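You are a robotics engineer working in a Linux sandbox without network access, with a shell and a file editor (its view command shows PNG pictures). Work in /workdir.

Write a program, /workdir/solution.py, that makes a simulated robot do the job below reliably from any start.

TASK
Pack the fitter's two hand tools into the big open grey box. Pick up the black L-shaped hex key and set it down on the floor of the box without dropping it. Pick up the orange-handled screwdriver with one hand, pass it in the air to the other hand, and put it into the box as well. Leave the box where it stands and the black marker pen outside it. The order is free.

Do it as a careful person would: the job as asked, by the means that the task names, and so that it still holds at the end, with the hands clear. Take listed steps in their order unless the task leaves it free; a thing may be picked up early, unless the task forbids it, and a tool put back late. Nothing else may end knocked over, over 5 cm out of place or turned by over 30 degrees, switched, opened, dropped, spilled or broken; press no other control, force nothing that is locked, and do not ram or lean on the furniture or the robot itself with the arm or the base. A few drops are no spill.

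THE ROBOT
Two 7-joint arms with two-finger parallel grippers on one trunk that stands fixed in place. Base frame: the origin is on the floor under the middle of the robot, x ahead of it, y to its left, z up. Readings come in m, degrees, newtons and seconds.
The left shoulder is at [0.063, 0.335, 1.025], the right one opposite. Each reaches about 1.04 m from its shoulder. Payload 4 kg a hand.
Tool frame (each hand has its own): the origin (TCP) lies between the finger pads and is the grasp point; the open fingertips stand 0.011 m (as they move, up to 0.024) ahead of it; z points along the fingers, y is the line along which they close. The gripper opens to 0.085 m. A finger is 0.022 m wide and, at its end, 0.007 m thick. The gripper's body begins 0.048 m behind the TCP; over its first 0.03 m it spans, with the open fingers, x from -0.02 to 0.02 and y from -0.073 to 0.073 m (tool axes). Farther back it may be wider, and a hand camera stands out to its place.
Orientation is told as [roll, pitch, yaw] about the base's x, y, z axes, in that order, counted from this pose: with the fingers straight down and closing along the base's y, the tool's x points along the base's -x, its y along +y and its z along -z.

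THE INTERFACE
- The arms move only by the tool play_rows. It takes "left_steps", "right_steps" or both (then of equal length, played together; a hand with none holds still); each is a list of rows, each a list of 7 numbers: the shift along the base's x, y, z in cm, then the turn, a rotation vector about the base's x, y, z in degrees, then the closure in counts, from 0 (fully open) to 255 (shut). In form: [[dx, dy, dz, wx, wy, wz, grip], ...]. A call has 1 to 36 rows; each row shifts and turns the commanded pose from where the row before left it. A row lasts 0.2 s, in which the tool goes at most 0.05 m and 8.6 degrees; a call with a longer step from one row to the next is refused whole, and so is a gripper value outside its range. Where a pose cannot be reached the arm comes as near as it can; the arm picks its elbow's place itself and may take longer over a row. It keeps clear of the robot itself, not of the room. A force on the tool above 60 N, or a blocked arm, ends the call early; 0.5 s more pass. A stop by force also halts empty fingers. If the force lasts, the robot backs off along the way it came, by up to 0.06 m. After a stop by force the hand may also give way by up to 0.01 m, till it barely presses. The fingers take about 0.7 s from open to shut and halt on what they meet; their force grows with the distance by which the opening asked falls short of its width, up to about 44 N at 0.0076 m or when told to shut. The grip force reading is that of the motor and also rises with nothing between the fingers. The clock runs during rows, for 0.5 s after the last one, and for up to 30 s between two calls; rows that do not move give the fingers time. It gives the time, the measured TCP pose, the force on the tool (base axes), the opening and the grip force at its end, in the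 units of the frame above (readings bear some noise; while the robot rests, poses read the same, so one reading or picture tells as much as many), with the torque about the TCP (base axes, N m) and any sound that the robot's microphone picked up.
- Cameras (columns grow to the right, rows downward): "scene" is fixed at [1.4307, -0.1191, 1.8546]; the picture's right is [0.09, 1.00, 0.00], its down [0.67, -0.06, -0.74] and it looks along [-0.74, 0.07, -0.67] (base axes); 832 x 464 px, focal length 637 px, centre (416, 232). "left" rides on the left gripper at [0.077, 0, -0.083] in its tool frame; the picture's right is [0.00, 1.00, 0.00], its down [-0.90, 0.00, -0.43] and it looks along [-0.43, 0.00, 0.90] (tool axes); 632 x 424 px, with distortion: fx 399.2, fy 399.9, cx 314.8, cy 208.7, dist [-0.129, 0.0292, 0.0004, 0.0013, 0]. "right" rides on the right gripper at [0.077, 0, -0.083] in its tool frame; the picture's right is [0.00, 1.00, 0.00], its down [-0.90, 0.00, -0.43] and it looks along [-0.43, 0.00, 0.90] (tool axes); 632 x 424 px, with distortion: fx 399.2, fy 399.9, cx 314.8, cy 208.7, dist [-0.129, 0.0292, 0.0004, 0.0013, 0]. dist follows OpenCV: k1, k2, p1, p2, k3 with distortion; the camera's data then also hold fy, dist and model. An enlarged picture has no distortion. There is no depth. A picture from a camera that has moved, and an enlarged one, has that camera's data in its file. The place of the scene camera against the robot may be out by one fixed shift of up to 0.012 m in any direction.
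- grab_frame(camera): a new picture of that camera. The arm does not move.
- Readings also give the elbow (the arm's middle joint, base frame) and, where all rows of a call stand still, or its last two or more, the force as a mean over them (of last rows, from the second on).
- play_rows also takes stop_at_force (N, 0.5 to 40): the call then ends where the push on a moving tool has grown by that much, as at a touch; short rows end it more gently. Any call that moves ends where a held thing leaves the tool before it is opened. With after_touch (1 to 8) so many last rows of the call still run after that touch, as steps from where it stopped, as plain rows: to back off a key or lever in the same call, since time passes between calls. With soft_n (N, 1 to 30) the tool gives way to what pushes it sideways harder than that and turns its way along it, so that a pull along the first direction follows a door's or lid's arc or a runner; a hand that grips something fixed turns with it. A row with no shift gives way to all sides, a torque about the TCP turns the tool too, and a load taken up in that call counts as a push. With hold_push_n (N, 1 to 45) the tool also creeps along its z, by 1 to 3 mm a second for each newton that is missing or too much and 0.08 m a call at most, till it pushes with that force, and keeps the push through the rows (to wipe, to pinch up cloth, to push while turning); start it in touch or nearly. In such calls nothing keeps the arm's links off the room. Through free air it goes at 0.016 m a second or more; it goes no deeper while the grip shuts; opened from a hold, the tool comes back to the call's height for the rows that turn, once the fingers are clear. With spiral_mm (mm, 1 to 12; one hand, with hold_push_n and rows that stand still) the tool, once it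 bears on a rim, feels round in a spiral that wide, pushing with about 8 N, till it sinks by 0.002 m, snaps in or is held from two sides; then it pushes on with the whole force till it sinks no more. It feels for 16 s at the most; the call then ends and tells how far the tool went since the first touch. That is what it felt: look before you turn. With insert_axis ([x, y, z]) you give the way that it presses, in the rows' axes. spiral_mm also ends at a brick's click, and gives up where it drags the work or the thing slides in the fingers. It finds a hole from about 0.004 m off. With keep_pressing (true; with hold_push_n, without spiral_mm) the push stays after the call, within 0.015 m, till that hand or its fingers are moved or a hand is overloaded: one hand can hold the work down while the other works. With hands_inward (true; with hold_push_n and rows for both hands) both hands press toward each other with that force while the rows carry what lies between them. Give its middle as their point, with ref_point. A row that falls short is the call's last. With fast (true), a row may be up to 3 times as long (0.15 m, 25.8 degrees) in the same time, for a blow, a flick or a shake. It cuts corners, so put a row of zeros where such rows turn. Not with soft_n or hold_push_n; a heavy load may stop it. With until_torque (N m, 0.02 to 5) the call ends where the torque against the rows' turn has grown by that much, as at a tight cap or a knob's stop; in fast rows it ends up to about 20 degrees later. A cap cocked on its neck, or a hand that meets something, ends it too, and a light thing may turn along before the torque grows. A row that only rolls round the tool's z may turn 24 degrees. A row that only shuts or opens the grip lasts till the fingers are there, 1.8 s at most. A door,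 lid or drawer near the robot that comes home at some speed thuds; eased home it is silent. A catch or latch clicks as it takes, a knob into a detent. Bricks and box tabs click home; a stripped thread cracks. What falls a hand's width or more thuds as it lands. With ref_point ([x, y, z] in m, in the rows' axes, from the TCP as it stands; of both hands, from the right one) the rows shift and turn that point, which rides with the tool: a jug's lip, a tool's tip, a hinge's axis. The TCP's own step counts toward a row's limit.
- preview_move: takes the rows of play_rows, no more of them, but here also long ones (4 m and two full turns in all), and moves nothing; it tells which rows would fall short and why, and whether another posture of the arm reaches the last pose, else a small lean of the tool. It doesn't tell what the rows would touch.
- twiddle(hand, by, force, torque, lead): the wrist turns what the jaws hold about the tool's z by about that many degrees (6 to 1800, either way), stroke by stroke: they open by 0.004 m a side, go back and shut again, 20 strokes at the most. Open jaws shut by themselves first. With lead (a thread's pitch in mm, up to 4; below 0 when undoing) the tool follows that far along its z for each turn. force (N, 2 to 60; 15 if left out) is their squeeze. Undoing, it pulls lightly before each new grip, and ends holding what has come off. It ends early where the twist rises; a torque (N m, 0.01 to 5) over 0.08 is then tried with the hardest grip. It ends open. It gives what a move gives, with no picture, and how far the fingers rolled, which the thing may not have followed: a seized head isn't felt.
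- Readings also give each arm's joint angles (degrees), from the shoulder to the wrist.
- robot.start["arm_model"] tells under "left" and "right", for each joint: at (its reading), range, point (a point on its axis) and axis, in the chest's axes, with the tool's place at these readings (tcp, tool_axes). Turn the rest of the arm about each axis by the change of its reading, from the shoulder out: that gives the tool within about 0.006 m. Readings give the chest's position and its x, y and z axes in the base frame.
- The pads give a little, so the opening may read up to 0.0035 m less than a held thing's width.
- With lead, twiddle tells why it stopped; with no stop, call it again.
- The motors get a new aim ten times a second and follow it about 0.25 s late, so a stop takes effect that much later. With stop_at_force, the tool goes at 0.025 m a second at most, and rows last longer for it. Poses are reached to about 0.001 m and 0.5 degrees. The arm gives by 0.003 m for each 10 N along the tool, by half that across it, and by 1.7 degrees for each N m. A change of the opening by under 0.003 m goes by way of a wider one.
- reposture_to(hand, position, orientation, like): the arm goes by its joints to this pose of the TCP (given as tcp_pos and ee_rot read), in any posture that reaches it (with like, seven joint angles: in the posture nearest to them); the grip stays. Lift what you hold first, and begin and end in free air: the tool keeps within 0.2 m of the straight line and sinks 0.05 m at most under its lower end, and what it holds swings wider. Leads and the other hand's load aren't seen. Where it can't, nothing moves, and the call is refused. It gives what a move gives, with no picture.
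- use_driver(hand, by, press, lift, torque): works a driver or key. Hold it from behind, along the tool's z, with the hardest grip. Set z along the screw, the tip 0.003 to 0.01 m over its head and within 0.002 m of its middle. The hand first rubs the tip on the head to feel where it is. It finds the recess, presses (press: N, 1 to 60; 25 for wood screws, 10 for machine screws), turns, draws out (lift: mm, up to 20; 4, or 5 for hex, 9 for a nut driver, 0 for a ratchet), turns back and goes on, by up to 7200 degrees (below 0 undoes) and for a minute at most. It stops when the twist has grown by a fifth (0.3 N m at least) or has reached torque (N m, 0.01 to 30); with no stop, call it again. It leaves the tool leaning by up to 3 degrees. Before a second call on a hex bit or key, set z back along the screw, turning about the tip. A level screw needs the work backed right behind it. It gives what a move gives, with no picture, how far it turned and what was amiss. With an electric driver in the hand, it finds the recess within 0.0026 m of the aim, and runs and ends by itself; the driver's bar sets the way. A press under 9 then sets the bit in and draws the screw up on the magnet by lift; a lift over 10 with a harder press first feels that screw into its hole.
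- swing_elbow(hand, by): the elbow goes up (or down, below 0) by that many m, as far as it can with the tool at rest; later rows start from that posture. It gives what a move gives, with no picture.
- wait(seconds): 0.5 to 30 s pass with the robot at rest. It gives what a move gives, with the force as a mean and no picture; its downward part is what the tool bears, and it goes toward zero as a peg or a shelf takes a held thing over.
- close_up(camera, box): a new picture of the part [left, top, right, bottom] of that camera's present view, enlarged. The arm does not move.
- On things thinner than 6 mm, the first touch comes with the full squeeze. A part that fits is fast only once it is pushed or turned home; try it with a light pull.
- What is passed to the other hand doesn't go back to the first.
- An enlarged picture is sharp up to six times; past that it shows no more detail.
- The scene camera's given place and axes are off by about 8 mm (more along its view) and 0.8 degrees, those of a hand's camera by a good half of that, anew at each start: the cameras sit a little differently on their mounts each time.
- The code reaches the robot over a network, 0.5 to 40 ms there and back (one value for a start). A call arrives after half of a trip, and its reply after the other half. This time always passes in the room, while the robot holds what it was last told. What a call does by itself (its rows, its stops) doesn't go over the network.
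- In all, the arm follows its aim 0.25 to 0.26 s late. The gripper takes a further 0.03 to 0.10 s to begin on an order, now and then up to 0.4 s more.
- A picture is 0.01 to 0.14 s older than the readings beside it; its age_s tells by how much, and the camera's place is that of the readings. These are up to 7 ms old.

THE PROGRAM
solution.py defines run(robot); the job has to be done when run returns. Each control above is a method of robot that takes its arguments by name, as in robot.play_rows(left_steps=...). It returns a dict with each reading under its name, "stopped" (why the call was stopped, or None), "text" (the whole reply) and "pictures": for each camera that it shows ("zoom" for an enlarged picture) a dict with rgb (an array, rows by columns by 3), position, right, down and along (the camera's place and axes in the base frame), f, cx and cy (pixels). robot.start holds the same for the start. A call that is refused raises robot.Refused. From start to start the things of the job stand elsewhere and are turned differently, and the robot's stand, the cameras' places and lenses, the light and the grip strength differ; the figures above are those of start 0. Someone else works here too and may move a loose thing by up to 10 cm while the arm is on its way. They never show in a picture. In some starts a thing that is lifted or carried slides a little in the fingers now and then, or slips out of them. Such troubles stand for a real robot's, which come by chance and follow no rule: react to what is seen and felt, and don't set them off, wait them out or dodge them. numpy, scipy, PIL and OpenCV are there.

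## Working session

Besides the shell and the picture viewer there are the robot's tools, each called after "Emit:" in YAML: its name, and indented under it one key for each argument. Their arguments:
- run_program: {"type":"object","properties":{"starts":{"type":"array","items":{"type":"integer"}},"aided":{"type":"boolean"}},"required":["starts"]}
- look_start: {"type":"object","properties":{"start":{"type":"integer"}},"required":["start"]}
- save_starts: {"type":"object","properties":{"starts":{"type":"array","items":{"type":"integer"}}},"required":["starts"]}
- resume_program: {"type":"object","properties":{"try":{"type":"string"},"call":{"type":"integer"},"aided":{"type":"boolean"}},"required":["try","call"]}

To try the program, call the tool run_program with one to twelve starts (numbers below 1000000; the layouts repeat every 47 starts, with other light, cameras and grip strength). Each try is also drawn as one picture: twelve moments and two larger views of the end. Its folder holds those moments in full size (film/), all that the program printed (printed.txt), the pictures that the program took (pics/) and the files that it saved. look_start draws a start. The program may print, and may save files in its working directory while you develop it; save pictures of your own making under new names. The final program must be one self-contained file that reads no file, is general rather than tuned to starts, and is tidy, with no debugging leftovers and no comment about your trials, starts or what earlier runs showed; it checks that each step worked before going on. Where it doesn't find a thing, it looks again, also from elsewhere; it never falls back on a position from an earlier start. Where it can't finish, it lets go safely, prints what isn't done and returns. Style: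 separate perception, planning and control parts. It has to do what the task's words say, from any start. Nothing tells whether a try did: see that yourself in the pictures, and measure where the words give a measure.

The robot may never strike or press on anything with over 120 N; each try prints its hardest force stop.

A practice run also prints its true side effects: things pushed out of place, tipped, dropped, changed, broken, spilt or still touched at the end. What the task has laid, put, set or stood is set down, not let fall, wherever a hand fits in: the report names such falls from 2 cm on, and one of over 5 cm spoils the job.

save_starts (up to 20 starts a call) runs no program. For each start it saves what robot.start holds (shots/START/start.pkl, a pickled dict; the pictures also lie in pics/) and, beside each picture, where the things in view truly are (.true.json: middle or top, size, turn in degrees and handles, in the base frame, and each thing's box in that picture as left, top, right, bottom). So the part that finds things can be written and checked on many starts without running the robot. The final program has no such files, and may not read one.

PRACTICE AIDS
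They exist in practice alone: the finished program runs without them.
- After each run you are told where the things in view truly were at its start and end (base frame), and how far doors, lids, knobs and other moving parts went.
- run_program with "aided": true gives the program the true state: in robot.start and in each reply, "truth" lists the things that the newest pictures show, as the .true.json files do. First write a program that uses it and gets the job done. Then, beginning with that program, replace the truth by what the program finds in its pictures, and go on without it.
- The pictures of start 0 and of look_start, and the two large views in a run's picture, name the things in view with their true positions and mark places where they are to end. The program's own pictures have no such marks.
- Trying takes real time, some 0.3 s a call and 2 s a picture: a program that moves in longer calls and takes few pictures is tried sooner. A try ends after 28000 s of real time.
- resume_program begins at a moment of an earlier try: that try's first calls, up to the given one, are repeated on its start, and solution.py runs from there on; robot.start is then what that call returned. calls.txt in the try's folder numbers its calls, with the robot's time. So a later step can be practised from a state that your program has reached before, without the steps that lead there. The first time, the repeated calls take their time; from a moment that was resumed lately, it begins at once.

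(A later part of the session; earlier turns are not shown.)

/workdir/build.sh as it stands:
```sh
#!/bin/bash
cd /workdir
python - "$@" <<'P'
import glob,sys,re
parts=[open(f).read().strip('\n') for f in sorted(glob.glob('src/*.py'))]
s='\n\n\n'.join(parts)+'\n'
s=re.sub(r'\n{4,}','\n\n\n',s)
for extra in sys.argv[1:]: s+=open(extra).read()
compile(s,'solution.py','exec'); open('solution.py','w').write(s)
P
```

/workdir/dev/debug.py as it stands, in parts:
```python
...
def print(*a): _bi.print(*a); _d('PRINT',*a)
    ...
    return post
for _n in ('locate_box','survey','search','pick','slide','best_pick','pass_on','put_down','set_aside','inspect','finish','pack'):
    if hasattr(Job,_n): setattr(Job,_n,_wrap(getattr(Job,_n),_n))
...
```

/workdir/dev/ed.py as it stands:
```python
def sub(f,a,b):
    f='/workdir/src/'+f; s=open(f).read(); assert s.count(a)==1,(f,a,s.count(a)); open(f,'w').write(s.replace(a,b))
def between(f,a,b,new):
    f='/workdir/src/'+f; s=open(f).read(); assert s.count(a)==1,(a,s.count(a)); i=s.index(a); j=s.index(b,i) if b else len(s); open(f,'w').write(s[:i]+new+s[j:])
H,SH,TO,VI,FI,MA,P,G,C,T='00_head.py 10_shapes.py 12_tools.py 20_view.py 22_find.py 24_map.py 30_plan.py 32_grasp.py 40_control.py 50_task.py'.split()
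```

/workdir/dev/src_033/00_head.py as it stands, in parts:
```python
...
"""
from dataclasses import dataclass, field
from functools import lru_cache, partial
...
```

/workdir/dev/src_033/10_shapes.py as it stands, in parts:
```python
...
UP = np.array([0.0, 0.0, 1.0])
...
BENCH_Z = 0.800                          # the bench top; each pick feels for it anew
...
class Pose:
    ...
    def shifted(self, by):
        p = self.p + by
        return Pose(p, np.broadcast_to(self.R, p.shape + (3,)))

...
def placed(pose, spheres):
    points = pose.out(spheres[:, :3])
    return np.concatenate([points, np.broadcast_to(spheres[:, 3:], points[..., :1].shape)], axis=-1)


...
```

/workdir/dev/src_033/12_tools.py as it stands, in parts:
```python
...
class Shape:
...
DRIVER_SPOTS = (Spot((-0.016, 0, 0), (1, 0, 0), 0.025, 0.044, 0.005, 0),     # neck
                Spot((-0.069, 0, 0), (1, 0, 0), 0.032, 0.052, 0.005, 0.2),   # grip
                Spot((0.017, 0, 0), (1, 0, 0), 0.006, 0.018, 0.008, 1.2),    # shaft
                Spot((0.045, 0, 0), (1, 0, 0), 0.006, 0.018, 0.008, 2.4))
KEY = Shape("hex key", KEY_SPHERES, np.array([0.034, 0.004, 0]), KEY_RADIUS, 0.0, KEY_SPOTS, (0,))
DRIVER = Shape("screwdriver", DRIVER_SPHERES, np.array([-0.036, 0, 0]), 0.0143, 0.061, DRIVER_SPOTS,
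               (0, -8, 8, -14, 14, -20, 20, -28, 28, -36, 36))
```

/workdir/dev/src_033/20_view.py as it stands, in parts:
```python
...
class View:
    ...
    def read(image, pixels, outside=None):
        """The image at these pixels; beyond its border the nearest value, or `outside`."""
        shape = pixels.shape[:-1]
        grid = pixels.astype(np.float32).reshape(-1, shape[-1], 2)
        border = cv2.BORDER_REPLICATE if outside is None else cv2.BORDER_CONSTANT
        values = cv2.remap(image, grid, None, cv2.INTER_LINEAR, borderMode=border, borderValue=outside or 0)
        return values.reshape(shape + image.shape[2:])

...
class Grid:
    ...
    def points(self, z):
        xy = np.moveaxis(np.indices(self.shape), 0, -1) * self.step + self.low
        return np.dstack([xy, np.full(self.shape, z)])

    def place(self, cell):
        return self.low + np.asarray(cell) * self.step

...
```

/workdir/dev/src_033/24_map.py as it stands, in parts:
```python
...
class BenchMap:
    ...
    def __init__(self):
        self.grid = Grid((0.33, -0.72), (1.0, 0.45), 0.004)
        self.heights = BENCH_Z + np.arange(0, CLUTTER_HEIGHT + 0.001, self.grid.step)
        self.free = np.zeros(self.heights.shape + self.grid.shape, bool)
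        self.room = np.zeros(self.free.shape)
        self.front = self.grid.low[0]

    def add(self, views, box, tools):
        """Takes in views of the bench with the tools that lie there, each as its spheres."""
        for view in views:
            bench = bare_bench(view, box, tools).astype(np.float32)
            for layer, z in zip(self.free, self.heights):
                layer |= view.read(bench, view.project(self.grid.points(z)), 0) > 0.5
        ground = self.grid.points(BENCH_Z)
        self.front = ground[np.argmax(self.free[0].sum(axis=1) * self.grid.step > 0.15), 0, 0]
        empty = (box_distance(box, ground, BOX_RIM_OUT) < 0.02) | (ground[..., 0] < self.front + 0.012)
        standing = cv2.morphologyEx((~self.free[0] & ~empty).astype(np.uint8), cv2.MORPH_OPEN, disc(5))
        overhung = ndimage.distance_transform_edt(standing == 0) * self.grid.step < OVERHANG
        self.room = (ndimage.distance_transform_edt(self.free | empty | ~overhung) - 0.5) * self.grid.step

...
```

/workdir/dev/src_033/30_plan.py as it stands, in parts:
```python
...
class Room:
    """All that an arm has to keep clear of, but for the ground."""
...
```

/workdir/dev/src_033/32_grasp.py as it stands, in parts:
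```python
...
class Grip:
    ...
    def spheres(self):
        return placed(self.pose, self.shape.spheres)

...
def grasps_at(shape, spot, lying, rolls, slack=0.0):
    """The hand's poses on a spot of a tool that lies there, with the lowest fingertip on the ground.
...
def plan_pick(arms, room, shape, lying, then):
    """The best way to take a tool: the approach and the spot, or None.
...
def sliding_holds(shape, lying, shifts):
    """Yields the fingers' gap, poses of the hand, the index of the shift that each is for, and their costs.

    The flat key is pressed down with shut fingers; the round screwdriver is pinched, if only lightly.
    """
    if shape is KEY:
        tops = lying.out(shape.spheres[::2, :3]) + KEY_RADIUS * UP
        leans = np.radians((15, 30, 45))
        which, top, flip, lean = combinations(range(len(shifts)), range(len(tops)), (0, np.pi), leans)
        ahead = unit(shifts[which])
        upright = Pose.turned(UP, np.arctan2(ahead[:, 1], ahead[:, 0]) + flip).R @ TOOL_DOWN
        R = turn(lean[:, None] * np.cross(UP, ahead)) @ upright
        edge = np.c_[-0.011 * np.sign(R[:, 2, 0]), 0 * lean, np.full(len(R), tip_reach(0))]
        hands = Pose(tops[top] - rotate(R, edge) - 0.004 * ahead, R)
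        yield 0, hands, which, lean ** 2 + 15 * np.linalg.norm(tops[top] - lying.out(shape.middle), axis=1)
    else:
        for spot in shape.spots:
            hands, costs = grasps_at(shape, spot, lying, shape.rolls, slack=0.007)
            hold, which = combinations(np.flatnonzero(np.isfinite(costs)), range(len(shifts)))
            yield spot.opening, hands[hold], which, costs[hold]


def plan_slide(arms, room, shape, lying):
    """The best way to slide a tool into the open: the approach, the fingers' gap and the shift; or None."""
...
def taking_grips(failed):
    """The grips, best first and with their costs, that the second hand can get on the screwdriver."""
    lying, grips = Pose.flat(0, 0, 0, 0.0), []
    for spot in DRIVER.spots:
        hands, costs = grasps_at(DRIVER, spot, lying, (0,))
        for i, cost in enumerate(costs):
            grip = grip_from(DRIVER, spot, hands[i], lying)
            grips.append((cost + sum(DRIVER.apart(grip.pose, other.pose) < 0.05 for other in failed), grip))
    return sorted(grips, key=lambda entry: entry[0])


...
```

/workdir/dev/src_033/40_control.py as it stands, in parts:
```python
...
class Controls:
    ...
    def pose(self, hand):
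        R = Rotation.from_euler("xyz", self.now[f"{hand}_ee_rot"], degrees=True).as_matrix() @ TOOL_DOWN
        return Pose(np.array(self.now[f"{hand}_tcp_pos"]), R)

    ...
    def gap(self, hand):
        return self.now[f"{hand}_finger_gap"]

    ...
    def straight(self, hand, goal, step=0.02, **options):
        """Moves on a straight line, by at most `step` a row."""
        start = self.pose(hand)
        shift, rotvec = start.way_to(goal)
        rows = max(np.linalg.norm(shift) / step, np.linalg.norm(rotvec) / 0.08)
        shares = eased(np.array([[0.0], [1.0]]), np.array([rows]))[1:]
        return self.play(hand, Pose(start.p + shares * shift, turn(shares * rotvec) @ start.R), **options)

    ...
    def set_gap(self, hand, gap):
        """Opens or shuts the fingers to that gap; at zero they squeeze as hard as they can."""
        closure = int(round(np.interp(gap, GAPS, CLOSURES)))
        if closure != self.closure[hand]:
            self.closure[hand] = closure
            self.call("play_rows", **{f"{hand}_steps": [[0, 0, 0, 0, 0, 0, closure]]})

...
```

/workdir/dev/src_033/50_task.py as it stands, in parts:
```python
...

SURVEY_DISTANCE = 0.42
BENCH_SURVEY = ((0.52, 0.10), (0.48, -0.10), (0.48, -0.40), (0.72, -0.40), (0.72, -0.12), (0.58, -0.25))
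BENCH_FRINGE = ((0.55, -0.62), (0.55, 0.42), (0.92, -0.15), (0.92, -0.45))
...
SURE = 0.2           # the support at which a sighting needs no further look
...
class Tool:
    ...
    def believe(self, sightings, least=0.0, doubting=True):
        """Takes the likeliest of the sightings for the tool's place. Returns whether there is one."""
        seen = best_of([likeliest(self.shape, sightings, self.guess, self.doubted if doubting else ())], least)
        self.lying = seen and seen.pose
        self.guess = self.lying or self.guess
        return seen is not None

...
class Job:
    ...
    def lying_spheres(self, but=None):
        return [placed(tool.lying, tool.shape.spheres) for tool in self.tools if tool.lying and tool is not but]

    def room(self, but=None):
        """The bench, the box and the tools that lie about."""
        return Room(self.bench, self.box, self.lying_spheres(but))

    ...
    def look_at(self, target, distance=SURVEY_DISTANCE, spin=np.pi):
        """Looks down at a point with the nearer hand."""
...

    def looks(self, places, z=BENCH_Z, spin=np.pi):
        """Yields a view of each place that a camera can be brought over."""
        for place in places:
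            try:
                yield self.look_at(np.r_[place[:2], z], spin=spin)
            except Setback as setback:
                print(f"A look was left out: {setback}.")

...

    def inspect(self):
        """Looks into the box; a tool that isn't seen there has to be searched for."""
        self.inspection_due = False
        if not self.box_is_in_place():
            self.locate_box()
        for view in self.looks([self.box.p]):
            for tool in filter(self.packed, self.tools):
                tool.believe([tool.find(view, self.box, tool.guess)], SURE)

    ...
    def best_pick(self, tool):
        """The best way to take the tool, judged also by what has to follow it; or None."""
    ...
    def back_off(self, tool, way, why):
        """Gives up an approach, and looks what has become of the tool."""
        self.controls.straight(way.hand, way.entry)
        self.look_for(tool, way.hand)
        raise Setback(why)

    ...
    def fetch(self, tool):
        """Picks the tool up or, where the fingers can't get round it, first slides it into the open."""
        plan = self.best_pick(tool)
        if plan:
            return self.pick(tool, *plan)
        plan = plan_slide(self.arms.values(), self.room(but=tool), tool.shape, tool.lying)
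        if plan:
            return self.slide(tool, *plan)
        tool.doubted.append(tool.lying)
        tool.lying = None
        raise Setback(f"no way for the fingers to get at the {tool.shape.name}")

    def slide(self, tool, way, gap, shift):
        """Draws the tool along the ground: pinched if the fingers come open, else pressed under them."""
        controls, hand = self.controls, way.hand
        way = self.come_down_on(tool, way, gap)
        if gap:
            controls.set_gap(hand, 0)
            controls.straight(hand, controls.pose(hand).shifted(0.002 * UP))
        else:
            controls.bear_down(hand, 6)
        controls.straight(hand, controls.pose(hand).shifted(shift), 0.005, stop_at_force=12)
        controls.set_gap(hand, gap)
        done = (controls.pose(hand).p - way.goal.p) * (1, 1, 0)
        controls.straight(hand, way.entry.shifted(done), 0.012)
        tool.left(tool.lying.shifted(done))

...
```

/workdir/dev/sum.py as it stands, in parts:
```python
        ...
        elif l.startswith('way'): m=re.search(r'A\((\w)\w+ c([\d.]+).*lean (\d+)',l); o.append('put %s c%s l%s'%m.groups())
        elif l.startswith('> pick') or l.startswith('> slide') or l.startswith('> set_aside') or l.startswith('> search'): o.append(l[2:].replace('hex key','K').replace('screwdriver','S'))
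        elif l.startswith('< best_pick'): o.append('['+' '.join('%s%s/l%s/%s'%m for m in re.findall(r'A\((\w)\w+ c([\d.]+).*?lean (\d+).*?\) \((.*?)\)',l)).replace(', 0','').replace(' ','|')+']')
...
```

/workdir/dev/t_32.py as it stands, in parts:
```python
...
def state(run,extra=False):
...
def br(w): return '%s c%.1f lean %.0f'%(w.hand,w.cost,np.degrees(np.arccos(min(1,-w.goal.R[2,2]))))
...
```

View /tmp/map32.png

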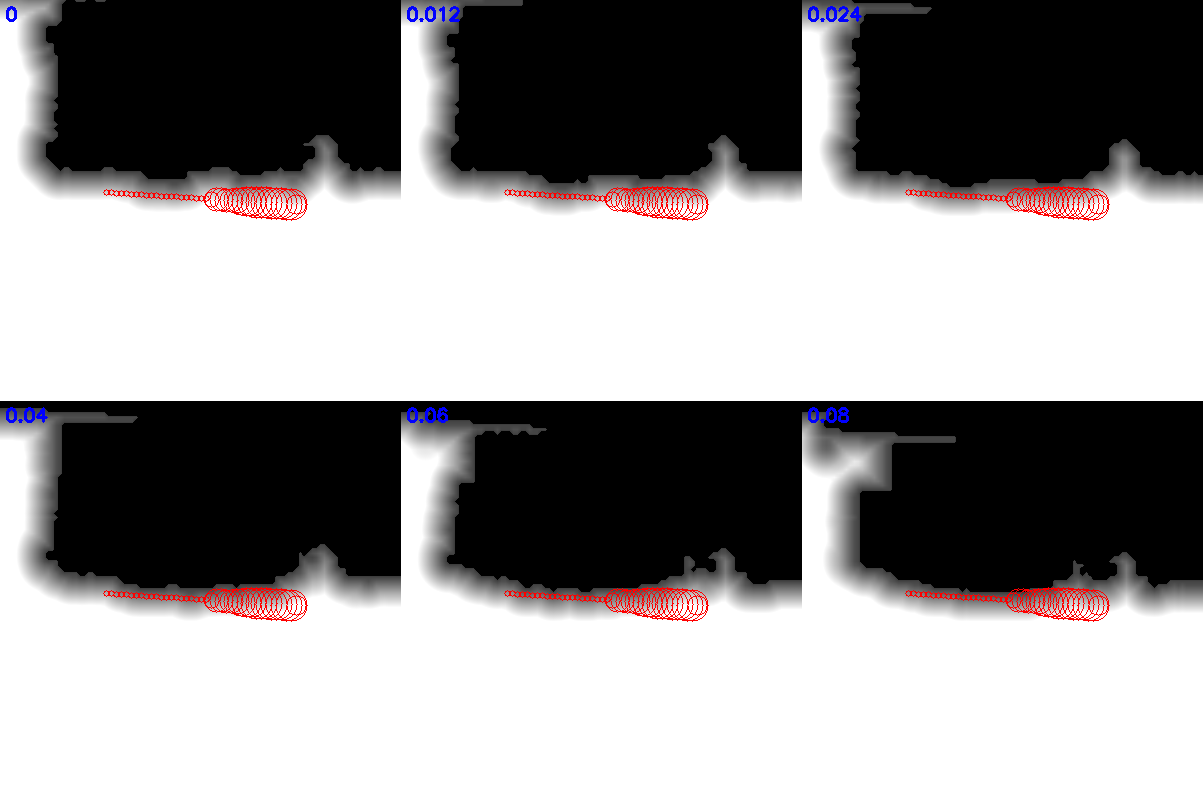

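View /tmp/v32.png

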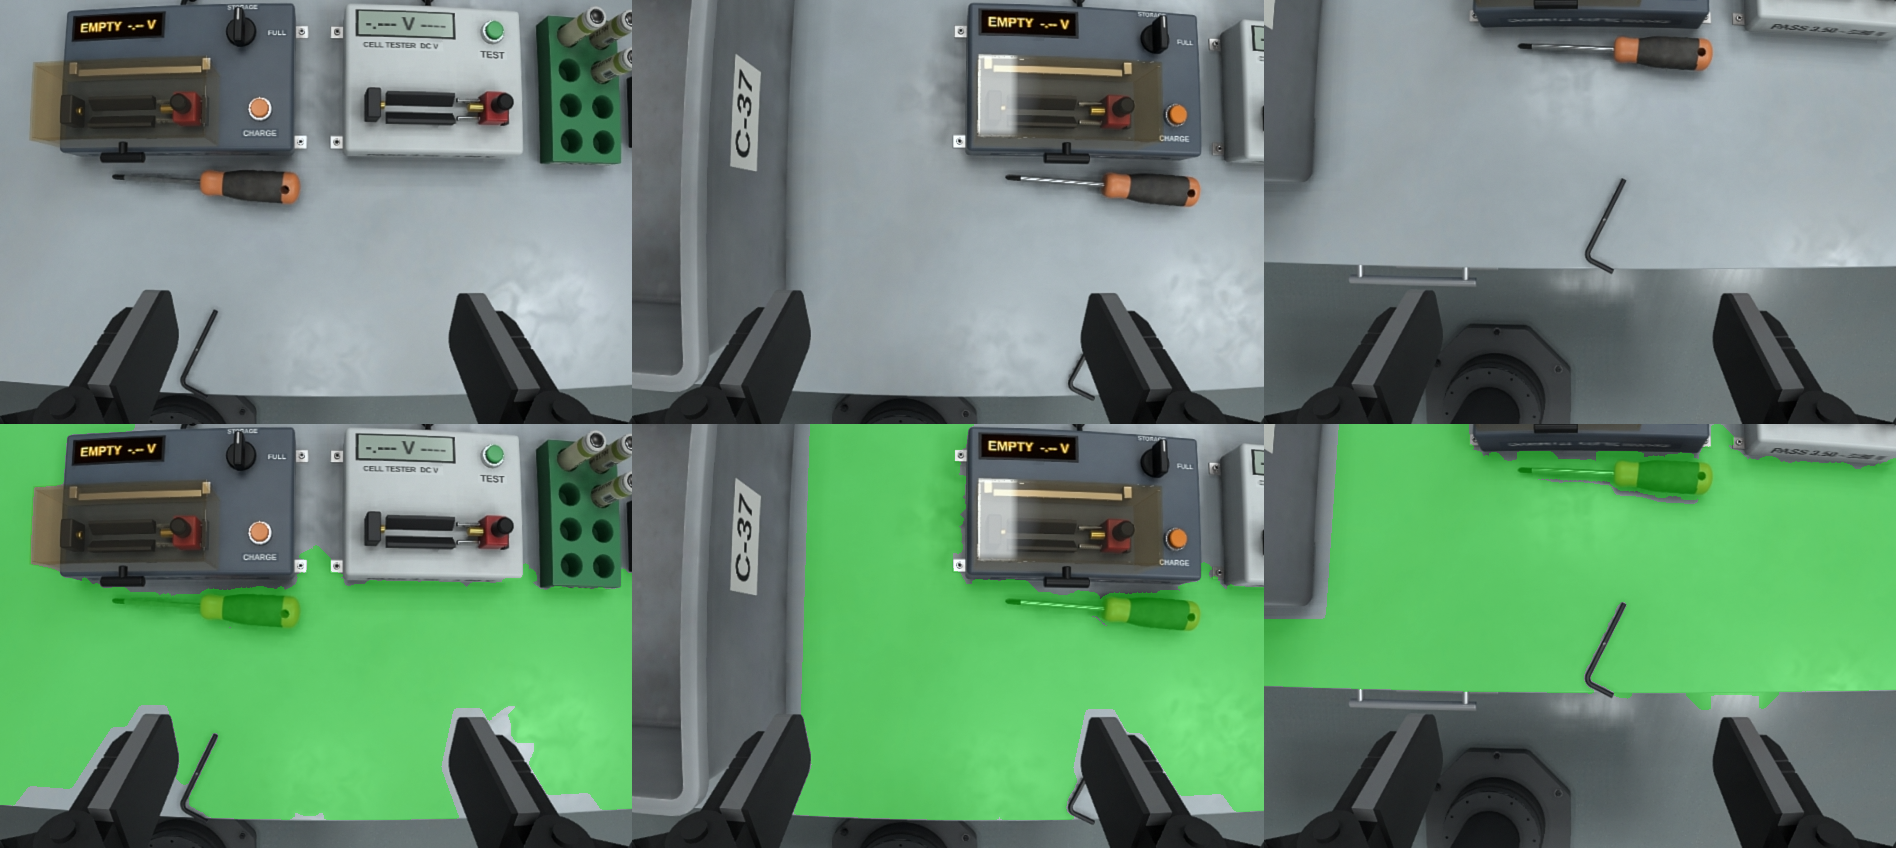

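```bash
cd /workdir; sed -n 118,140p runs/035_start79/dbg.txt | cut -c1-230; for r in 32 126; do echo; grep -n -A22 "> slide" runs/035_start$r/dbg.txt | grep -v "RSS\|grab_frame" | cut -c1-190; done
```

```text
 > best_pick screwdriver
 > slide screwdriver
   #66 t186.4 play r n10 f p[ 0.7072 -0.246   0.9997] gap 0.0853 F[0.0, -0.2, 0.5] q[22 30 13 86 10 34 34] 
   #67 t188.3 play r n7 f p[ 0.6821 -0.2632  0.9102] gap 0.0853 F[0.7, 0.1, 0.4] q[ 15  32   8 103  22  11  56] 
   #68 grab_frame {'camera': 'right'}
   SEEN screwdriver [0.83] S([ 0.7515 -0.2856  0.8121] yaw 86.7 z1 sc 0.39) err mm [ 0.5 -1.6 -2.9] true yaw 87.0 tilt 0
   #69 t190.9 play r n1 f p[ 0.6822 -0.2633  0.9107] gap 0.019 F[-0.1, 0.5, 0.3] q[ 15  32   8 103  22  11  56] 
   #70 t192.1 play r n3 f p[ 0.6809 -0.2641  0.9096] gap 0.019 F[-0.1, -1.0, -0.2] q[ 14  32   7 103  22  11  56] 
   #71 t196.2 play r n7 f5 p[ 0.735  -0.2673  0.8346] gap 0.019 F[0.6, -0.2, -0.2] q[13 45  8 95 23  6 55] 
   #72 t198.8 play r n11 f3 p[ 0.7371 -0.2678  0.8282] gap 0.0184 F[0.5, 0.0, 0.8] q[13 45  8 95 23  5 55] stopped in row 10 (right hand): TOUCH;
   #73 t199.7 play r n1 f p[ 0.7376 -0.2681  0.8279] gap 0.0001 F[0.0, -0.6, 0.5] q[13 46  8 95 23  5 55] 
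   #74 t200.8 play r n3 f p[ 0.7377 -0.2683  0.8301] gap 0.0001 F[0.0, 0.3, -0.2] q[13 45  8 95 23  5 55] 
   #75 t205.5 play r n21 f12 p[ 0.6919 -0.1901  0.8302] gap 0.0001 F[0.2, 0.1, -0.5] q[ 30  44  18 101  19   4  48] 
   #76 t206.5 play r n1 f p[ 0.6919 -0.1901  0.8302] gap 0.0181 F[0.4, 0.3, -0.3] q[ 30  44  18 101  19   4  48] 
   #77 t209.2 play r n11 f p[ 0.6343 -0.188   0.9107] gap 0.0181 F[0.0, -0.2, -0.8] q[ 36  30  21 108  20  10  47] 
 RSS 308 MB cpu 61 s
 > search screwdriver
   #78 t213.2 play r n16 f p[ 0.668  -0.2414  1.1123] gap 0.0181 F[0.4, -1.1, 0.0] q[ 28  25  30  71 -12  62   0] 
   #79 t214.6 play r n1 f p[ 0.6678 -0.2412  1.1122] gap 0.0851 F[0.1, 0.7, 0.3] q[ 28  25  30  71 -12  62   0] 
   #80 grab_frame {'camera': 'right'}
   SEEN screwdriver [0.84] S([ 0.7578 -0.285   0.8121] yaw 81.0 z1 sc 0.25) err mm [-0.2 -0.  -2.9] true yaw 80.0 tilt 22
   SEEN screwdriver [0.84] S([ 0.7578 -0.285   0.8121] yaw 81.0 z1 sc 0.40) err mm [-0.2 -0.  -2.9] true yaw 80.0 tilt 22
 RSS 308 MB cpu 63 s

87: > slide screwdriver
88-   #49 t138.3 play r n22 f p[ 0.6802 -0.2657  0.9102] gap 0.085 F[0.1, 0.1, 0.1] q[ 10  32   1 103  37  12  42] 
90-   SEEN screwdriver [0.83] S([ 0.7526 -0.2864  0.8121] yaw 86.9 z1 sc 0.39) err mm [ 1.6 -2.4 -2.9] true yaw 87.0 tilt 0
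91-   #51 t141.1 play r n1 f p[ 0.6801 -0.2657  0.9103] gap 0.0181 F[-0.1, 0.8, 0.7] q[ 10  32   1 103  37  12  42] 
92-   #52 t142.2 play r n3 f p[ 0.6822 -0.2654  0.9088] gap 0.0181 F[0.8, -0.4, 0.1] q[  9  32  -1 102  37  13  44] 
93-   #53 t146.3 play r n7 f5 p[ 0.7379 -0.2679  0.8378] gap 0.0181 F[0.6, 1.0, -0.2] q[10 44  3 94 38  7 42] 
94-   #54 t149.2 play r n13 f3 p[ 0.7379 -0.2688  0.828 ] gap 0.0181 F[0.1, 0.7, 0.4] q[11 45  5 95 38  6 41] stopped in row 12 (right hand): TOUCH;
95-   #55 t150.3 play r n1 f p[ 0.7387 -0.2679  0.8321] gap 0.0 F[-1.0, 0.3, 5.7] q[11 45  5 95 38  6 41] 
96-   #56 t151.5 play r n3 f p[ 0.7384 -0.2678  0.832 ] gap 0.0 F[-1.3, 0.4, 3.5] q[11 45  5 95 38  6 41] 
97-   #57 t152.6 play r n21 f12 p[ 0.736  -0.2666  0.8309] gap 0.0 F[-0.1, 1.6, -0.2] q[11 45  4 95 38  6 41] stopped in row 3 (right hand): the held thing left the tool; the commanded pose 
98-   #58 t153.5 play r n1 f p[ 0.736  -0.2675  0.8316] gap 0.0179 F[-0.6, 0.6, -0.2] q[11 45  4 95 38  6 41] 
99-   #59 t156.2 play r n11 f p[ 0.6791 -0.2639  0.9104] gap 0.0179 F[-0.5, 0.8, -0.7] q[ 10  32   0 103  37  12  43] 
101- > search screwdriver
102-   #60 t160.6 play r n17 f p[ 0.7117 -0.3206  1.1114] gap 0.0179 F[-0.3, 0.4, -0.2] q[ 2 29  2 61  0 65 -1] 
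103-   #61 t162.0 play r n1 f p[ 0.7118 -0.3206  1.1112] gap 0.085 F[-0.1, -0.3, -0.3] q[ 2 29  1 61  0 65  0] 
105-   SEEN screwdriver [0.86] S([ 0.7516 -0.2878  0.8121] yaw 76.5 z1 sc 0.27) err mm [ 0.6 -2.8 -2.9] true yaw 77.0 tilt 0
106-   SEEN screwdriver [0.86] S([ 0.7516 -0.2878  0.8121] yaw 76.5 z1 sc 0.42) err mm [ 0.6 -2.8 -2.9] true yaw 77.0 tilt 0
108- > best_pick screwdriver
109: > slide screwdriver
110-   #63 t175.4 play r n9 f p[ 0.6966 -0.3546  0.9926] gap 0.085 F[-0.2, 0.0, 0.1] q[-11  36   1  71 -24  60 -22] 
111-   #64 t177.7 play r n9 f p[ 0.685  -0.413   0.9103] gap 0.085 F[0.4, -0.2, 0.0] q[-24  44   1  81 -49  55 -44] 
113-   SEEN screwdriver [0.89] S([ 0.7498 -0.2878  0.8121] yaw 76.5 z1 sc 0.45) err mm [-1.2 -2.8 -2.9] true yaw 77.0 tilt 0
114-   #66 t180.7 play r n1 f p[ 0.6851 -0.4127  0.9104] gap 0.0523 F[-0.3, -0.1, 0.1] q[-24  44   1  81 -49  55 -44] 
115-   #67 t181.8 play r n3 f p[ 0.6853 -0.4138  0.9117] gap 0.0523 F[0.0, 0.4, 0.9] q[-24  44   1  81 -48  55 -44] 
116-   #68 t186.0 play r n7 f5 p[ 0.7215 -0.3682  0.8387] gap 0.0523 F[0.5, 0.7, -0.4] q[-20  52  -1  80 -52  46 -41] 
117-   #69 t188.6 play r n11 f3 p[ 0.7247 -0.3662  0.8322] gap 0.0523 F[-0.3, -0.9, 0.3] q[-19  52  -1  79 -52  46 -42] stopped in row 10 (right hand): TOUCH;
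118-   #70 t189.8 play r n1 f p[ 0.7242 -0.3666  0.8327] gap 0.0332 F[0.6, -1.8, 1.4] q[-20  52  -1  79 -52  46 -42] 
119-   #71 t190.9 play r n3 f p[ 0.7237 -0.3665  0.8342] gap 0.0332 F[0.6, -0.8, -0.2] q[-19  52  -1  79 -52  46 -42] 
120-   #72 t194.0 play r n13 f12 p[ 0.674  -0.3665  0.8338] gap 0.0332 F[0.1, -0.1, -1.3] q[-23  48  -4  90 -55  42 -35] 
121-   #73 t194.9 play r n1 f p[ 0.6741 -0.3665  0.834 ] gap 0.052 F[-0.6, -0.9, 0.1] q[-23  48  -4  90 -55  42 -35] 
122-   #74 t197.6 play r n11 f p[ 0.6344 -0.4139  0.9118] gap 0.052 F[0.3, -0.4, -0.2] q[-28  39  -1  91 -50  52 -37] 
124- > search screwdriver
125-   #75 t200.2 play r n9 f p[ 0.6403 -0.3604  0.9804] gap 0.052 F[0.4, -0.3, -1.4] q[-16  31  -1  83 -27  56 -22] 
126-   #76 t202.6 play r n9 f p[ 0.6562 -0.3242  1.1111] gap 0.0517 F[0.2, 0.3, 0.1] q[-1 21 -3 73  2 60 -1] 
127-   #77 t203.7 play r n1 f p[ 0.6562 -0.3242  1.1112] gap 0.0853 F[-0.5, 0.2, 0.7] q[-1 21 -2 73  2 60 -2] 
129-   SEEN screwdriver [0.87] S([ 0.7015 -0.2878  0.8121] yaw 75.1 z1 sc 0.43) err mm [ 0.5 -3.8 -2.9] true yaw 76.0 tilt 0
130-   SEEN screwdriver [0.87] S([ 0.7015 -0.2878  0.8121] yaw 75.1 z1 sc 0.43) err mm [ 0.5 -3.8 -2.9] true yaw 76.0 tilt 0

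387: > slide screwdriver
388-   #243 t584.5 play r n8 f p[ 0.7895 -0.3932  1.0131] gap 0.0852 F[0.8, -0.2, -0.3] q[ 9 39 20 67 -7 42 45] 
389-   #244 t586.8 play r n9 f p[ 0.6835 -0.2605  0.9104] gap 0.0852 F[-0.1, 1.0, 0.6] q[ 20  32  13 103  11  11  65] 
391-   SEEN screwdriver [0.83] S([ 0.7508 -0.2824  0.8121] yaw 87.1 z1 sc 0.39) err mm [-0.2  1.6 -2.9] true yaw 87.0 tilt 0
392-   #246 t589.5 play r n1 f p[ 0.6836 -0.2606  0.9106] gap 0.0181 F[-0.9, 0.6, 0.3] q[ 19  32  13 102  11  11  65] 
393-   #247 t591.4 play r n3 f p[ 0.6792 -0.2609  0.9105] gap 0.0181 F[0.4, 0.3, 0.4] q[ 17  32  11 103  11  10  66] 
394-   #248 t595.6 play r n7 f5 p[ 0.7338 -0.265   0.8335] gap 0.0181 F[-0.8, 0.3, -0.1] q[14 45  8 95 12  5 67] 
395-   #249 t598.1 play r n10 f3 p[ 0.7375 -0.2638  0.8277] gap 0.0181 F[0.2, 0.5, 1.6] q[15 46 10 95 11  4 66] stopped in row 10 (right hand): TOUCH;
396-   #250 t599.1 play r n1 f p[ 0.7373 -0.2641  0.8274] gap 0.0 F[0.0, 0.2, 0.2] q[15 46 10 95 11  4 66] 
397-   #251 t600.2 play r n3 f p[ 0.7367 -0.2654  0.8294] gap 0.0 F[0.0, 0.3, 0.7] q[14 45 10 95 11  4 66] 
398-   #252 t605.0 play r n21 f12 p[ 0.6913 -0.1872  0.8297] gap 0.0 F[0.9, -0.3, 0.1] q[ 32  44  20 101   7   3  58] 
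399-   #253 t606.1 play r n1 f p[ 0.6914 -0.1872  0.8297] gap 0.0179 F[0.3, 0.7, 0.4] q[ 32  44  20 101   7   3  58] 
400-   #254 t608.9 play r n11 f p[ 0.633  -0.1846  0.9104] gap 0.0179 F[0.7, 0.4, -0.8] q[ 38  31  24 108   9  10  58] 
402- > search screwdriver
403-   #255 t612.9 play r n16 f p[ 0.6693 -0.2404  1.1115] gap 0.0179 F[0.1, 1.1, 0.0] q[ 33  26  38  71 -17  63   3] 
404-   #256 t614.2 swin r n0 f p[ 0.6689 -0.2402  1.1112] gap 0.0179 F[-0.4, -0.5, -0.1] q[ 26  24  26  70 -10  62  -2] 
405-   #257 t615.5 play r n1 f p[ 0.6688 -0.2403  1.1114] gap 0.0852 F[-0.2, 0.3, -0.5] q[ 26  24  26  70 -10  62  -2] 
407-   SEEN screwdriver [0.83] S([ 0.7587 -0.2854  0.8121] yaw 82.6 z1 sc 0.01) err mm [ 1.7 -0.4 -2.9] true yaw 81.0 tilt 22
408-   #259 t619.1 play r n10 f p[ 0.6769 -0.2167  1.1118] gap 0.0852 F[0.1, 0.7, 0.3] q[ 38  39  40  50  -4  83 -53] 
409-   #260 t620.3 swin r n0 f p[ 0.677  -0.2167  1.1123] gap 0.0852 F[-0.2, -0.7, 0.6] q[ 34  37  29  49   4  83 -57] 
--
520: > slide screwdriver
521-   #328 t790.1 play r n8 f p[ 0.7864 -0.3882  1.0118] gap 0.0852 F[0.6, 0.6, -1.0] q[12 39 22 67 -5 43 40] 
522-   #329 t792.5 play r n9 f p[ 0.6902 -0.2595  0.9089] gap 0.0852 F[0.2, 1.3, 0.5] q[ 23  34  16 101  13  12  58] 
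524-   SEEN screwdriver [0.81] S([ 0.7556 -0.2842  0.8121] yaw 83.0 z1 sc 0.38) err mm [-1.4  0.8 -2.9] true yaw 81.0 tilt 22
525-   #331 t795.2 play r n1 f p[ 0.6902 -0.2597  0.9094] gap 0.0179 F[0.6, 0.1, 0.0] q[ 23  34  16 101  13  13  58] 
526-   #332 t796.3 play r n3 f p[ 0.6868 -0.2591  0.9106] gap 0.0179 F[0.0, 0.9, -0.4] q[ 22  33  15 101  13  13  59] 
527-   #333 t800.7 play r n7 f5 p[ 0.7389 -0.2631  0.8354] gap 0.0179 F[0.1, 0.0, 0.3] q[18 45 13 94 13  8 59] 
528-   #334 t803.9 play r n12 f3 p[ 0.7452 -0.267   0.828 ] gap 0.0179 F[-0.3, -0.6, 0.3] q[17 47 12 93 13  6 59] stopped in row 12 (right hand): TOUCH;
529-   #335 t804.8 play r n1 f p[ 0.7456 -0.2663  0.8281] gap 0.0058 F[-0.2, 0.0, 0.4] q[17 47 12 93 13  6 59] 
530-   #336 t806.0 play r n3 f p[ 0.7439 -0.2663  0.8287] gap 0.0058 F[-0.6, 0.2, -0.9] q[17 46 12 93 13  6 59] 
531-   #337 t810.7 play r n21 f12 p[ 0.7001 -0.1901  0.8296] gap 0.0058 F[-0.7, 0.1, -0.1] q[33 45 22 99 10  5 52] 
532-   #338 t811.6 play r n1 f p[ 0.7003 -0.1899  0.8298] gap 0.018 F[-0.3, 0.0, 0.0] q[33 45 22 99 10  5 52] 
533-   #339 t814.4 play r n11 f p[ 0.6401 -0.181   0.9091] gap 0.018 F[-0.4, 0.2, -0.5] q[ 42  33  28 106  12  13  50] 
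535- > search screwdriver
536-   #340 t818.2 play r n15 f p[ 0.6736 -0.245   1.1125] gap 0.018 F[0.4, 0.3, -0.7] q[ 31  26  37  70 -17  63   3] 
537-   #341 t819.6 play r n1 f p[ 0.6737 -0.2452  1.1121] gap 0.0854 F[-0.4, 0.0, -0.3] q[ 31  26  37  70 -17  63   3] 
539-   SEEN screwdriver [0.87] S([ 0.7144 -0.2084  0.8121] yaw 80.9 z1 sc 0.43) err mm [ 1.4  0.6 -2.9] true yaw 80.0 tilt 22
540-   SEEN screwdriver [0.87] S([ 0.7144 -0.2084  0.8121] yaw 80.9 z1 sc 0.43) err mm [ 1.4  0.6 -2.9] true yaw 80.0 tilt 22
542- > best_pick screwdriver
```

```bash
cd /workdir; sed -n '/^def best_of/,/^def /p;/^def likeliest/,/^def /p;/^def still_there/,/^def /p' src/22_find.py; grep -n "^def \|^class \|^[A-Z_]* = " src/22_find.py
```

```text
def best_of(sightings, least=0.0):
    return max((s for s in sightings if s and s.score > least), key=lambda s: s.score, default=None)


def likeliest(shape, sightings, expected=None, doubted=()):
def likeliest(shape, sightings, expected=None, doubted=()):
    """The place that is borne out best, given the sightings in each view, with its support as the score.

    What only looks like the tool stands higher than it, and so seems to move from view to view.
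    """
    def support(pose):
        def same(other):
            return other is not None and shape.apart(other, pose) < SAME_PLACE

        scores = np.array([max((s.score for s in seen if same(s.pose)), default=0) for seen in sightings])
        return (np.sum(np.maximum(scores - 0.45, 0) ** 1.5) + 0.15 * same(expected)) * 0.4 ** sum(map(same, doubted))

    return best_of(Sighting(s.pose, support(s.pose) + 0.01 * s.score) for seen in sightings for s in seen)


def search_grid(near, step, radius):
def still_there(view, shape, pose):
    """Whether a tool shows, as far as the fingers let it, where it was."""
    fit = fit_key(view, pose, 0.5) if shape is KEY else fit_lying_driver(view, pose)
    return fit.score > (0.38 if shape is KEY else 0.55) and shape.apart(fit.pose, pose) < SAME_PLACE


# ---------------------------------------------------------------- the box

def rim_outline():
4:SAME_PLACE = 0.012                               # two sightings that differ by less are of one thing
8:class Sighting:
13:def best_of(sightings, least=0.0):
17:def likeliest(shape, sightings, expected=None, doubted=()):
32:def search_grid(near, step, radius):
38:def ground_under(box, point):
42:def onto_ground(view, box, pose, shape):
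49:def laid_flat(box, pose, shape):
55:def seen_through_opening(view, box, points):
60:def best_placements(grid, anchors, stations, count):
89:def key_stations():
100:KEY_STATIONS = key_stations()
101:KEY_CROSS = np.array([[0, 1, 0]] * 10 + [[1, 0, 0]] * 4 + [[0.7, 0.7, 0], [0, 1, 0], [1, 0, 0]]) * 0.0015
104:def fit_key(view, pose, if_hidden=0.0):
137:def find_key(view, box, expected=None):
158:def orange_map(view):
172:def driver_rings(pose):
178:def draw_orange(view, pose, corner, shape):
191:def fit_driver(views, pose, moves, spread=0.03):
238:def plane_moves(normal, first):
244:def fit_lying_driver(view, pose):
248:def find_held_driver(views, hand, expected):
259:def shows_parts(view, pose, orange, dark):
274:def find_driver(view, box, expected=None):
293:def still_there(view, shape, pose):
301:def rim_outline():
313:def rim_places(view, near, count=4):
343:def fit_box(view, pose):
366:def find_box(view, near=None):
370:def box_has_moved(view, was):
```

```bash
cd /workdir; cat > /tmp/e1.py <<'E'
exec(open('/workdir/dev/ed.py').read())
sub(H,'from dataclasses import dataclass, field','from dataclasses import dataclass, field, replace')
sub(TO,'''KEY = Shape("hex key"''','''TIGHT_SPOTS = tuple(replace(spot, opening=spot.width + spare, cost=spot.cost + 1.5)  # for a screwdriver hemmed in
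                    for spot, spare in zip(DRIVER_SPOTS, (0.009, 0.009, 0.007, 0.007)))
KEY = Shape("hex key"''')
sub(TO,'0.0143, 0.061, DRIVER_SPOTS,','0.0143, 0.061, DRIVER_SPOTS + TIGHT_SPOTS,')
sub(G,'    for spot in DRIVER.spots:\n        hands, costs = grasps_at(DRIVER, spot, lying, (0,))','    for spot in DRIVER_SPOTS:\n        hands, costs = grasps_at(DRIVER, spot, lying, (0,))')
sub(G,'slack=0.007)','slack=0.004 + 0.17 * spot.width)')
sub(MA,'''        self.front = self.grid.low[0]

''','''        self.front = self.grid.low[0]
        self.seen_from = np.full((1, 2), np.inf)  # the places over which a camera has stood

''')
sub(MA,'''        for view in views:
            bench =''','''        for view in views:
            self.seen_from = np.r_[self.seen_from, [view.pose.p[:2]]]
            bench =''')
s=open('/workdir/src/24_map.py').read()
s+='''
    def blind_spots(self, spheres):
        """Places at the foot of things close to these spheres, which no camera has seen from straight above."""
        feet = self.grid.points(BENCH_Z)[self.room[0] < 0][:, :2]
        gaps, places = cKDTree(spheres[:, :2]).query(feet)[0], []
        for foot in feet[np.argsort(gaps)][:np.sum(gaps < 0.05)]:
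            if all(np.linalg.norm(foot - place) > 0.05 for place in places):
                places.append(foot)
        return [place for place in places if np.linalg.norm(self.seen_from - place, axis=1).min() > 0.015]
'''
open('/workdir/src/24_map.py','w').write(s)
E
python /tmp/e1.py; git status >/dev/null 2>&1; echo ok
```

```text
ok
```

```bash
cd /workdir; cat > /tmp/e2.py <<'E'
exec(open('/workdir/dev/ed.py').read())
sub(MA,"        self.seen_from = np.full((1, 2), np.inf)  # the places over which a camera has stood\n","        self.examined = []  # the places that were given a look of their own\n")
sub(MA,"            self.seen_from = np.r_[self.seen_from, [view.pose.p[:2]]]\n","")
between(MA,'    def blind_spots',None,'''    def blind_spots(self, spheres):
        """Places, some way apart and not examined yet, at the foot of the things close to these spheres."""
        feet = self.grid.points(BENCH_Z)[self.room[0] < 0][:, :2]
        gaps, places = cKDTree(spheres[:, :2]).query(feet)[0], []
        for foot in feet[np.argsort(gaps)][:np.sum(gaps < 0.045)]:
            if all(np.linalg.norm(foot - place) > 0.05 for place in places + self.examined):
                places.append(foot)
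        return places
''')
sub(T,'''    def looks(self, places, z=BENCH_Z, spin=np.pi):''','''    def looks(self, places, z=BENCH_Z, **how):''')
sub(T,'yield self.look_at(np.r_[place[:2], z], spin=spin)','yield self.look_at(np.r_[place[:2], z], **how)')
sub(T,'''    def inspect(self):''','''    def look_behind(self, tool, places):
        """Looks straight down beside a tool that is hemmed in; from further off, the room there is hidden."""
        self.bench.examined += places
        views = list(self.looks(places, distance=CLOSE_DISTANCE))
        if views and tool.believe([tool.find(view, self.box, tool.guess) for view in views], SURE / 2, doubting=False):
            self.bench.add(views, self.box, self.lying_spheres())

    def inspect(self):''')
sub(T,'SURVEY_DISTANCE = 0.42\n','SURVEY_DISTANCE, CLOSE_DISTANCE = 0.42, 0.32\n')
sub(T,'''        plan = self.best_pick(tool)
        if plan:
''','''        plan, hidden = self.best_pick(tool), self.bench.blind_spots(placed(tool.lying, tool.shape.spheres))
        if hidden and (plan is None or tool.failures):
            return self.look_behind(tool, hidden)
        if plan:
''')
sub(T,'''            controls.set_gap(hand, 0)
            controls.straight(hand, controls.pose(hand).shifted(0.002 * UP))
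''','''            controls.set_gap(hand, 0)
            if controls.gap(hand) < 0.002:
                controls.set_gap(hand, gap)
                self.back_off(tool, way, f"the {hand} hand didn't get to pinch the {tool.shape.name}")
            controls.straight(hand, controls.pose(hand).shifted(0.002 * UP))
''')
E
python /tmp/e2.py; sed -i "s/'survey','search',/'survey','search','look_behind',/" dev/debug.py; sed -i "s/or l.startswith('> search')/or l.startswith('> search') or l.startswith('> look_behind')/" dev/sum.py
cat > /tmp/t.py <<'E'
exec(open('/workdir/dev/t_32.py').read().split("if __name__")[0])
s,L,V,box,arms,views,D,K,b=state('035_start79')
print(b.blind_spots(placed(D.pose,DRIVER.spheres)), b.blind_spots(placed(K.pose,KEY.spheres)))
room=Room(b,box); t=time.time()
p=plan_pick(arms,room,DRIVER,D.pose,lambda *a:0); q=None if p else plan_slide(arms,room,DRIVER,D.pose)
print(p and ('pick',br(p[0]),p[1]),q and ('slide',br(q[0]),q[1],q[2]),time.time()-t)
E
python /tmp/t.py; ./build.sh dev/debug.py
```

```text
[array([ 0.774, -0.228]), array([ 0.782, -0.176]), array([ 0.778, -0.32 ]), array([ 0.782, -0.372])] []
None None 4.286685466766357
```

Emit:
run_program:
  starts: [32,79,126,173]
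  aided: true

```text
start 32: the program ran to its end; ended at 272 s after 103 calls; force stops 0; side effects: none; picture: runs/036_start32/film.png
truly, at the start (base frame, m): hex key middle [0.566, -0.289, 0.802], turned 154.0 degrees; grey tote middle [0.8, 0.188, 0.89], turned 0.0 degrees; cross screwdriver middle [0.751, -0.284, 0.815], turned 87.0 degrees
truly, at the end (base frame, m): hex key middle [0.812, 0.177, 0.806], turned 180.0 degrees; grey tote middle [0.8, 0.188, 0.89], turned 0.0 degrees; cross screwdriver middle [0.762, 0.227, 0.816], turned 27.0 degrees
truly, parts that move: orange charge button slides from 0 (shut) to 3 (open) mm: -0 at the start, -0 to -0 on the way, -0 at the end; red charger probe slides from 0 (shut) to 13 (open) mm: 0 at the start, 0 to 0 on the way, 0 at the end; amber charger hood turns from 0 (shut) to 80 (open) degrees: -0 at the start, -0 to -0 on the way, -0 at the end; black charge dial turns from 0 (shut) to 90 (open) degrees: 0 at the start, 0 to 0 on the way, 0 at the end; tester contact pin slides from 0 (shut) to 4 (open) mm: -0 at the start, -0 to -0 on the way, -0 at the end; red tester probe slides from 0 (shut) to 13 (open) mm: 0 at the start, 0 to 0 on the way, 0 at the end; charger contact pin slides from 0 (shut) to 4 (open) mm: -0 at the start, -0 to -0 on the way, -0 at the end; green test button slides from 0 (shut) to 3 (open) mm: -0 at the start, -0 to -0 on the way, -0 at the end
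The hex key is packed.
The screwdriver is packed.

start 79: the program ran to its end; ended at 269 s after 105 calls; force stops 0; side effects: none; picture: runs/036_start79/film.png
truly, at the start (base frame, m): hex key middle [0.566, -0.289, 0.802], turned 154.0 degrees; grey tote middle [0.8, 0.188, 0.89], turned 0.0 degrees; cross screwdriver middle [0.751, -0.284, 0.815], turned 87.0 degrees
truly, at the end (base frame, m): hex key middle [0.809, 0.179, 0.806], turned -180.0 degrees; grey tote middle [0.8, 0.188, 0.89], turned 0.0 degrees; cross screwdriver middle [0.758, 0.231, 0.816], turned 26.0 degrees
truly, parts that move: orange charge button slides from 0 (shut) to 3 (open) mm: -0 at the start, -0 to -0 on the way, -0 at the end; red charger probe slides from 0 (shut) to 13 (open) mm: 0 at the start, 0 to 0 on the way, 0 at the end; amber charger hood turns from 0 (shut) to 80 (open) degrees: -0 at the start, -0 to -0 on the way, -0 at the end; black charge dial turns from 0 (shut) to 90 (open) degrees: 0 at the start, 0 to 0 on the way, 0 at the end; tester contact pin slides from 0 (shut) to 4 (open) mm: -0 at the start, -0 to -0 on the way, -0 at the end; red tester probe slides from 0 (shut) to 13 (open) mm: 0 at the start, 0 to 0 on the way, 0 at the end; charger contact pin slides from 0 (shut) to 4 (open) mm: -0 at the start, -0 to -0 on the way, -0 at the end; green test button slides from 0 (shut) to 3 (open) mm: -0 at the start, -0 to -0 on the way, -0 at the end
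The hex key is packed.
The screwdriver is packed.

start 126: the program ran to its end; ended at 271 s after 102 calls; force stops 0; side effects: none; picture: runs/036_start126/film.png
truly, at the start (base frame, m): hex key middle [0.566, -0.289, 0.802], turned 154.0 degrees; grey tote middle [0.8, 0.188, 0.89], turned 0.0 degrees; cross screwdriver middle [0.751, -0.284, 0.815], turned 87.0 degrees
truly, at the end (base frame, m): hex key middle [0.81, 0.176, 0.806], turned 180.0 degrees; grey tote middle [0.8, 0.188, 0.89], turned 0.0 degrees; cross screwdriver middle [0.757, 0.221, 0.816], turned 24.0 degrees
truly, parts that move: red charger probe slides from 0 (shut) to 13 (open) mm: 0 at the start, 0 to 0 on the way, 0 at the end; amber charger hood turns from 0 (shut) to 80 (open) degrees: -0 at the start, -0 to -0 on the way, -0 at the end; red tester probe slides from 0 (shut) to 13 (open) mm: 0 at the start, 0 to 0 on the way, 0 at the end; black charge dial turns from 0 (shut) to 90 (open) degrees: 0 at the start, 0 to 0 on the way, 0 at the end; tester contact pin slides from 0 (shut) to 4 (open) mm: -0 at the start, -0 to -0 on the way, -0 at the end; orange charge button slides from 0 (shut) to 3 (open) mm: -0 at the start, -0 to -0 on the way, -0 at the end; charger contact pin slides from 0 (shut) to 4 (open) mm: -0 at the start, -0 to -0 on the way, -0 at the end; green test button slides from 0 (shut) to 3 (open) mm: -0 at the start, -0 to -0 on the way, -0 at the end
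The hex key is packed.
The screwdriver is packed.

start 173: the program ran to its end; ended at 294 s after 109 calls; force stops 0; side effects: none; picture: runs/036_start173/film.png
truly, at the start (base frame, m): hex key middle [0.566, -0.289, 0.802], turned 154.0 degrees; grey tote middle [0.8, 0.188, 0.89], turned 0.0 degrees; cross screwdriver middle [0.751, -0.284, 0.815], turned 87.0 degrees
truly, at the end (base frame, m): hex key middle [0.812, 0.18, 0.806], turned 180.0 degrees; grey tote middle [0.8, 0.188, 0.89], turned 0.0 degrees; cross screwdriver middle [0.786, 0.247, 0.816], turned 12.0 degrees
truly, parts that move: orange charge button slides from 0 (shut) to 3 (open) mm: -0 at the start, -0 to -0 on the way, -0 at the end; red charger probe slides from 0 (shut) to 13 (open) mm: 0 at the start, 0 to 0 on the way, 0 at the end; amber charger hood turns from 0 (shut) to 80 (open) degrees: -0 at the start, -0 to -0 on the way, -0 at the end; red tester probe slides from 0 (shut) to 13 (open) mm: 0 at the start, 0 to 0 on the way, 0 at the end; black charge dial turns from 0 (shut) to 90 (open) degrees: 0 at the start, 0 to 0 on the way, 0 at the end; green test button slides from 0 (shut) to 3 (open) mm: -0 at the start, -0 to -0 on the way, -0 at the end; tester contact pin slides from 0 (shut) to 4 (open) mm: -0 at the start, -0 to -0 on the way, -0 at the end; charger contact pin slides from 0 (shut) to 4 (open) mm: -0 at the start, -0 to -0 on the way, -0 at the end
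Setback: no way for the fingers to get at the screwdriver.
The hex key is packed.
The screwdriver is packed.
```

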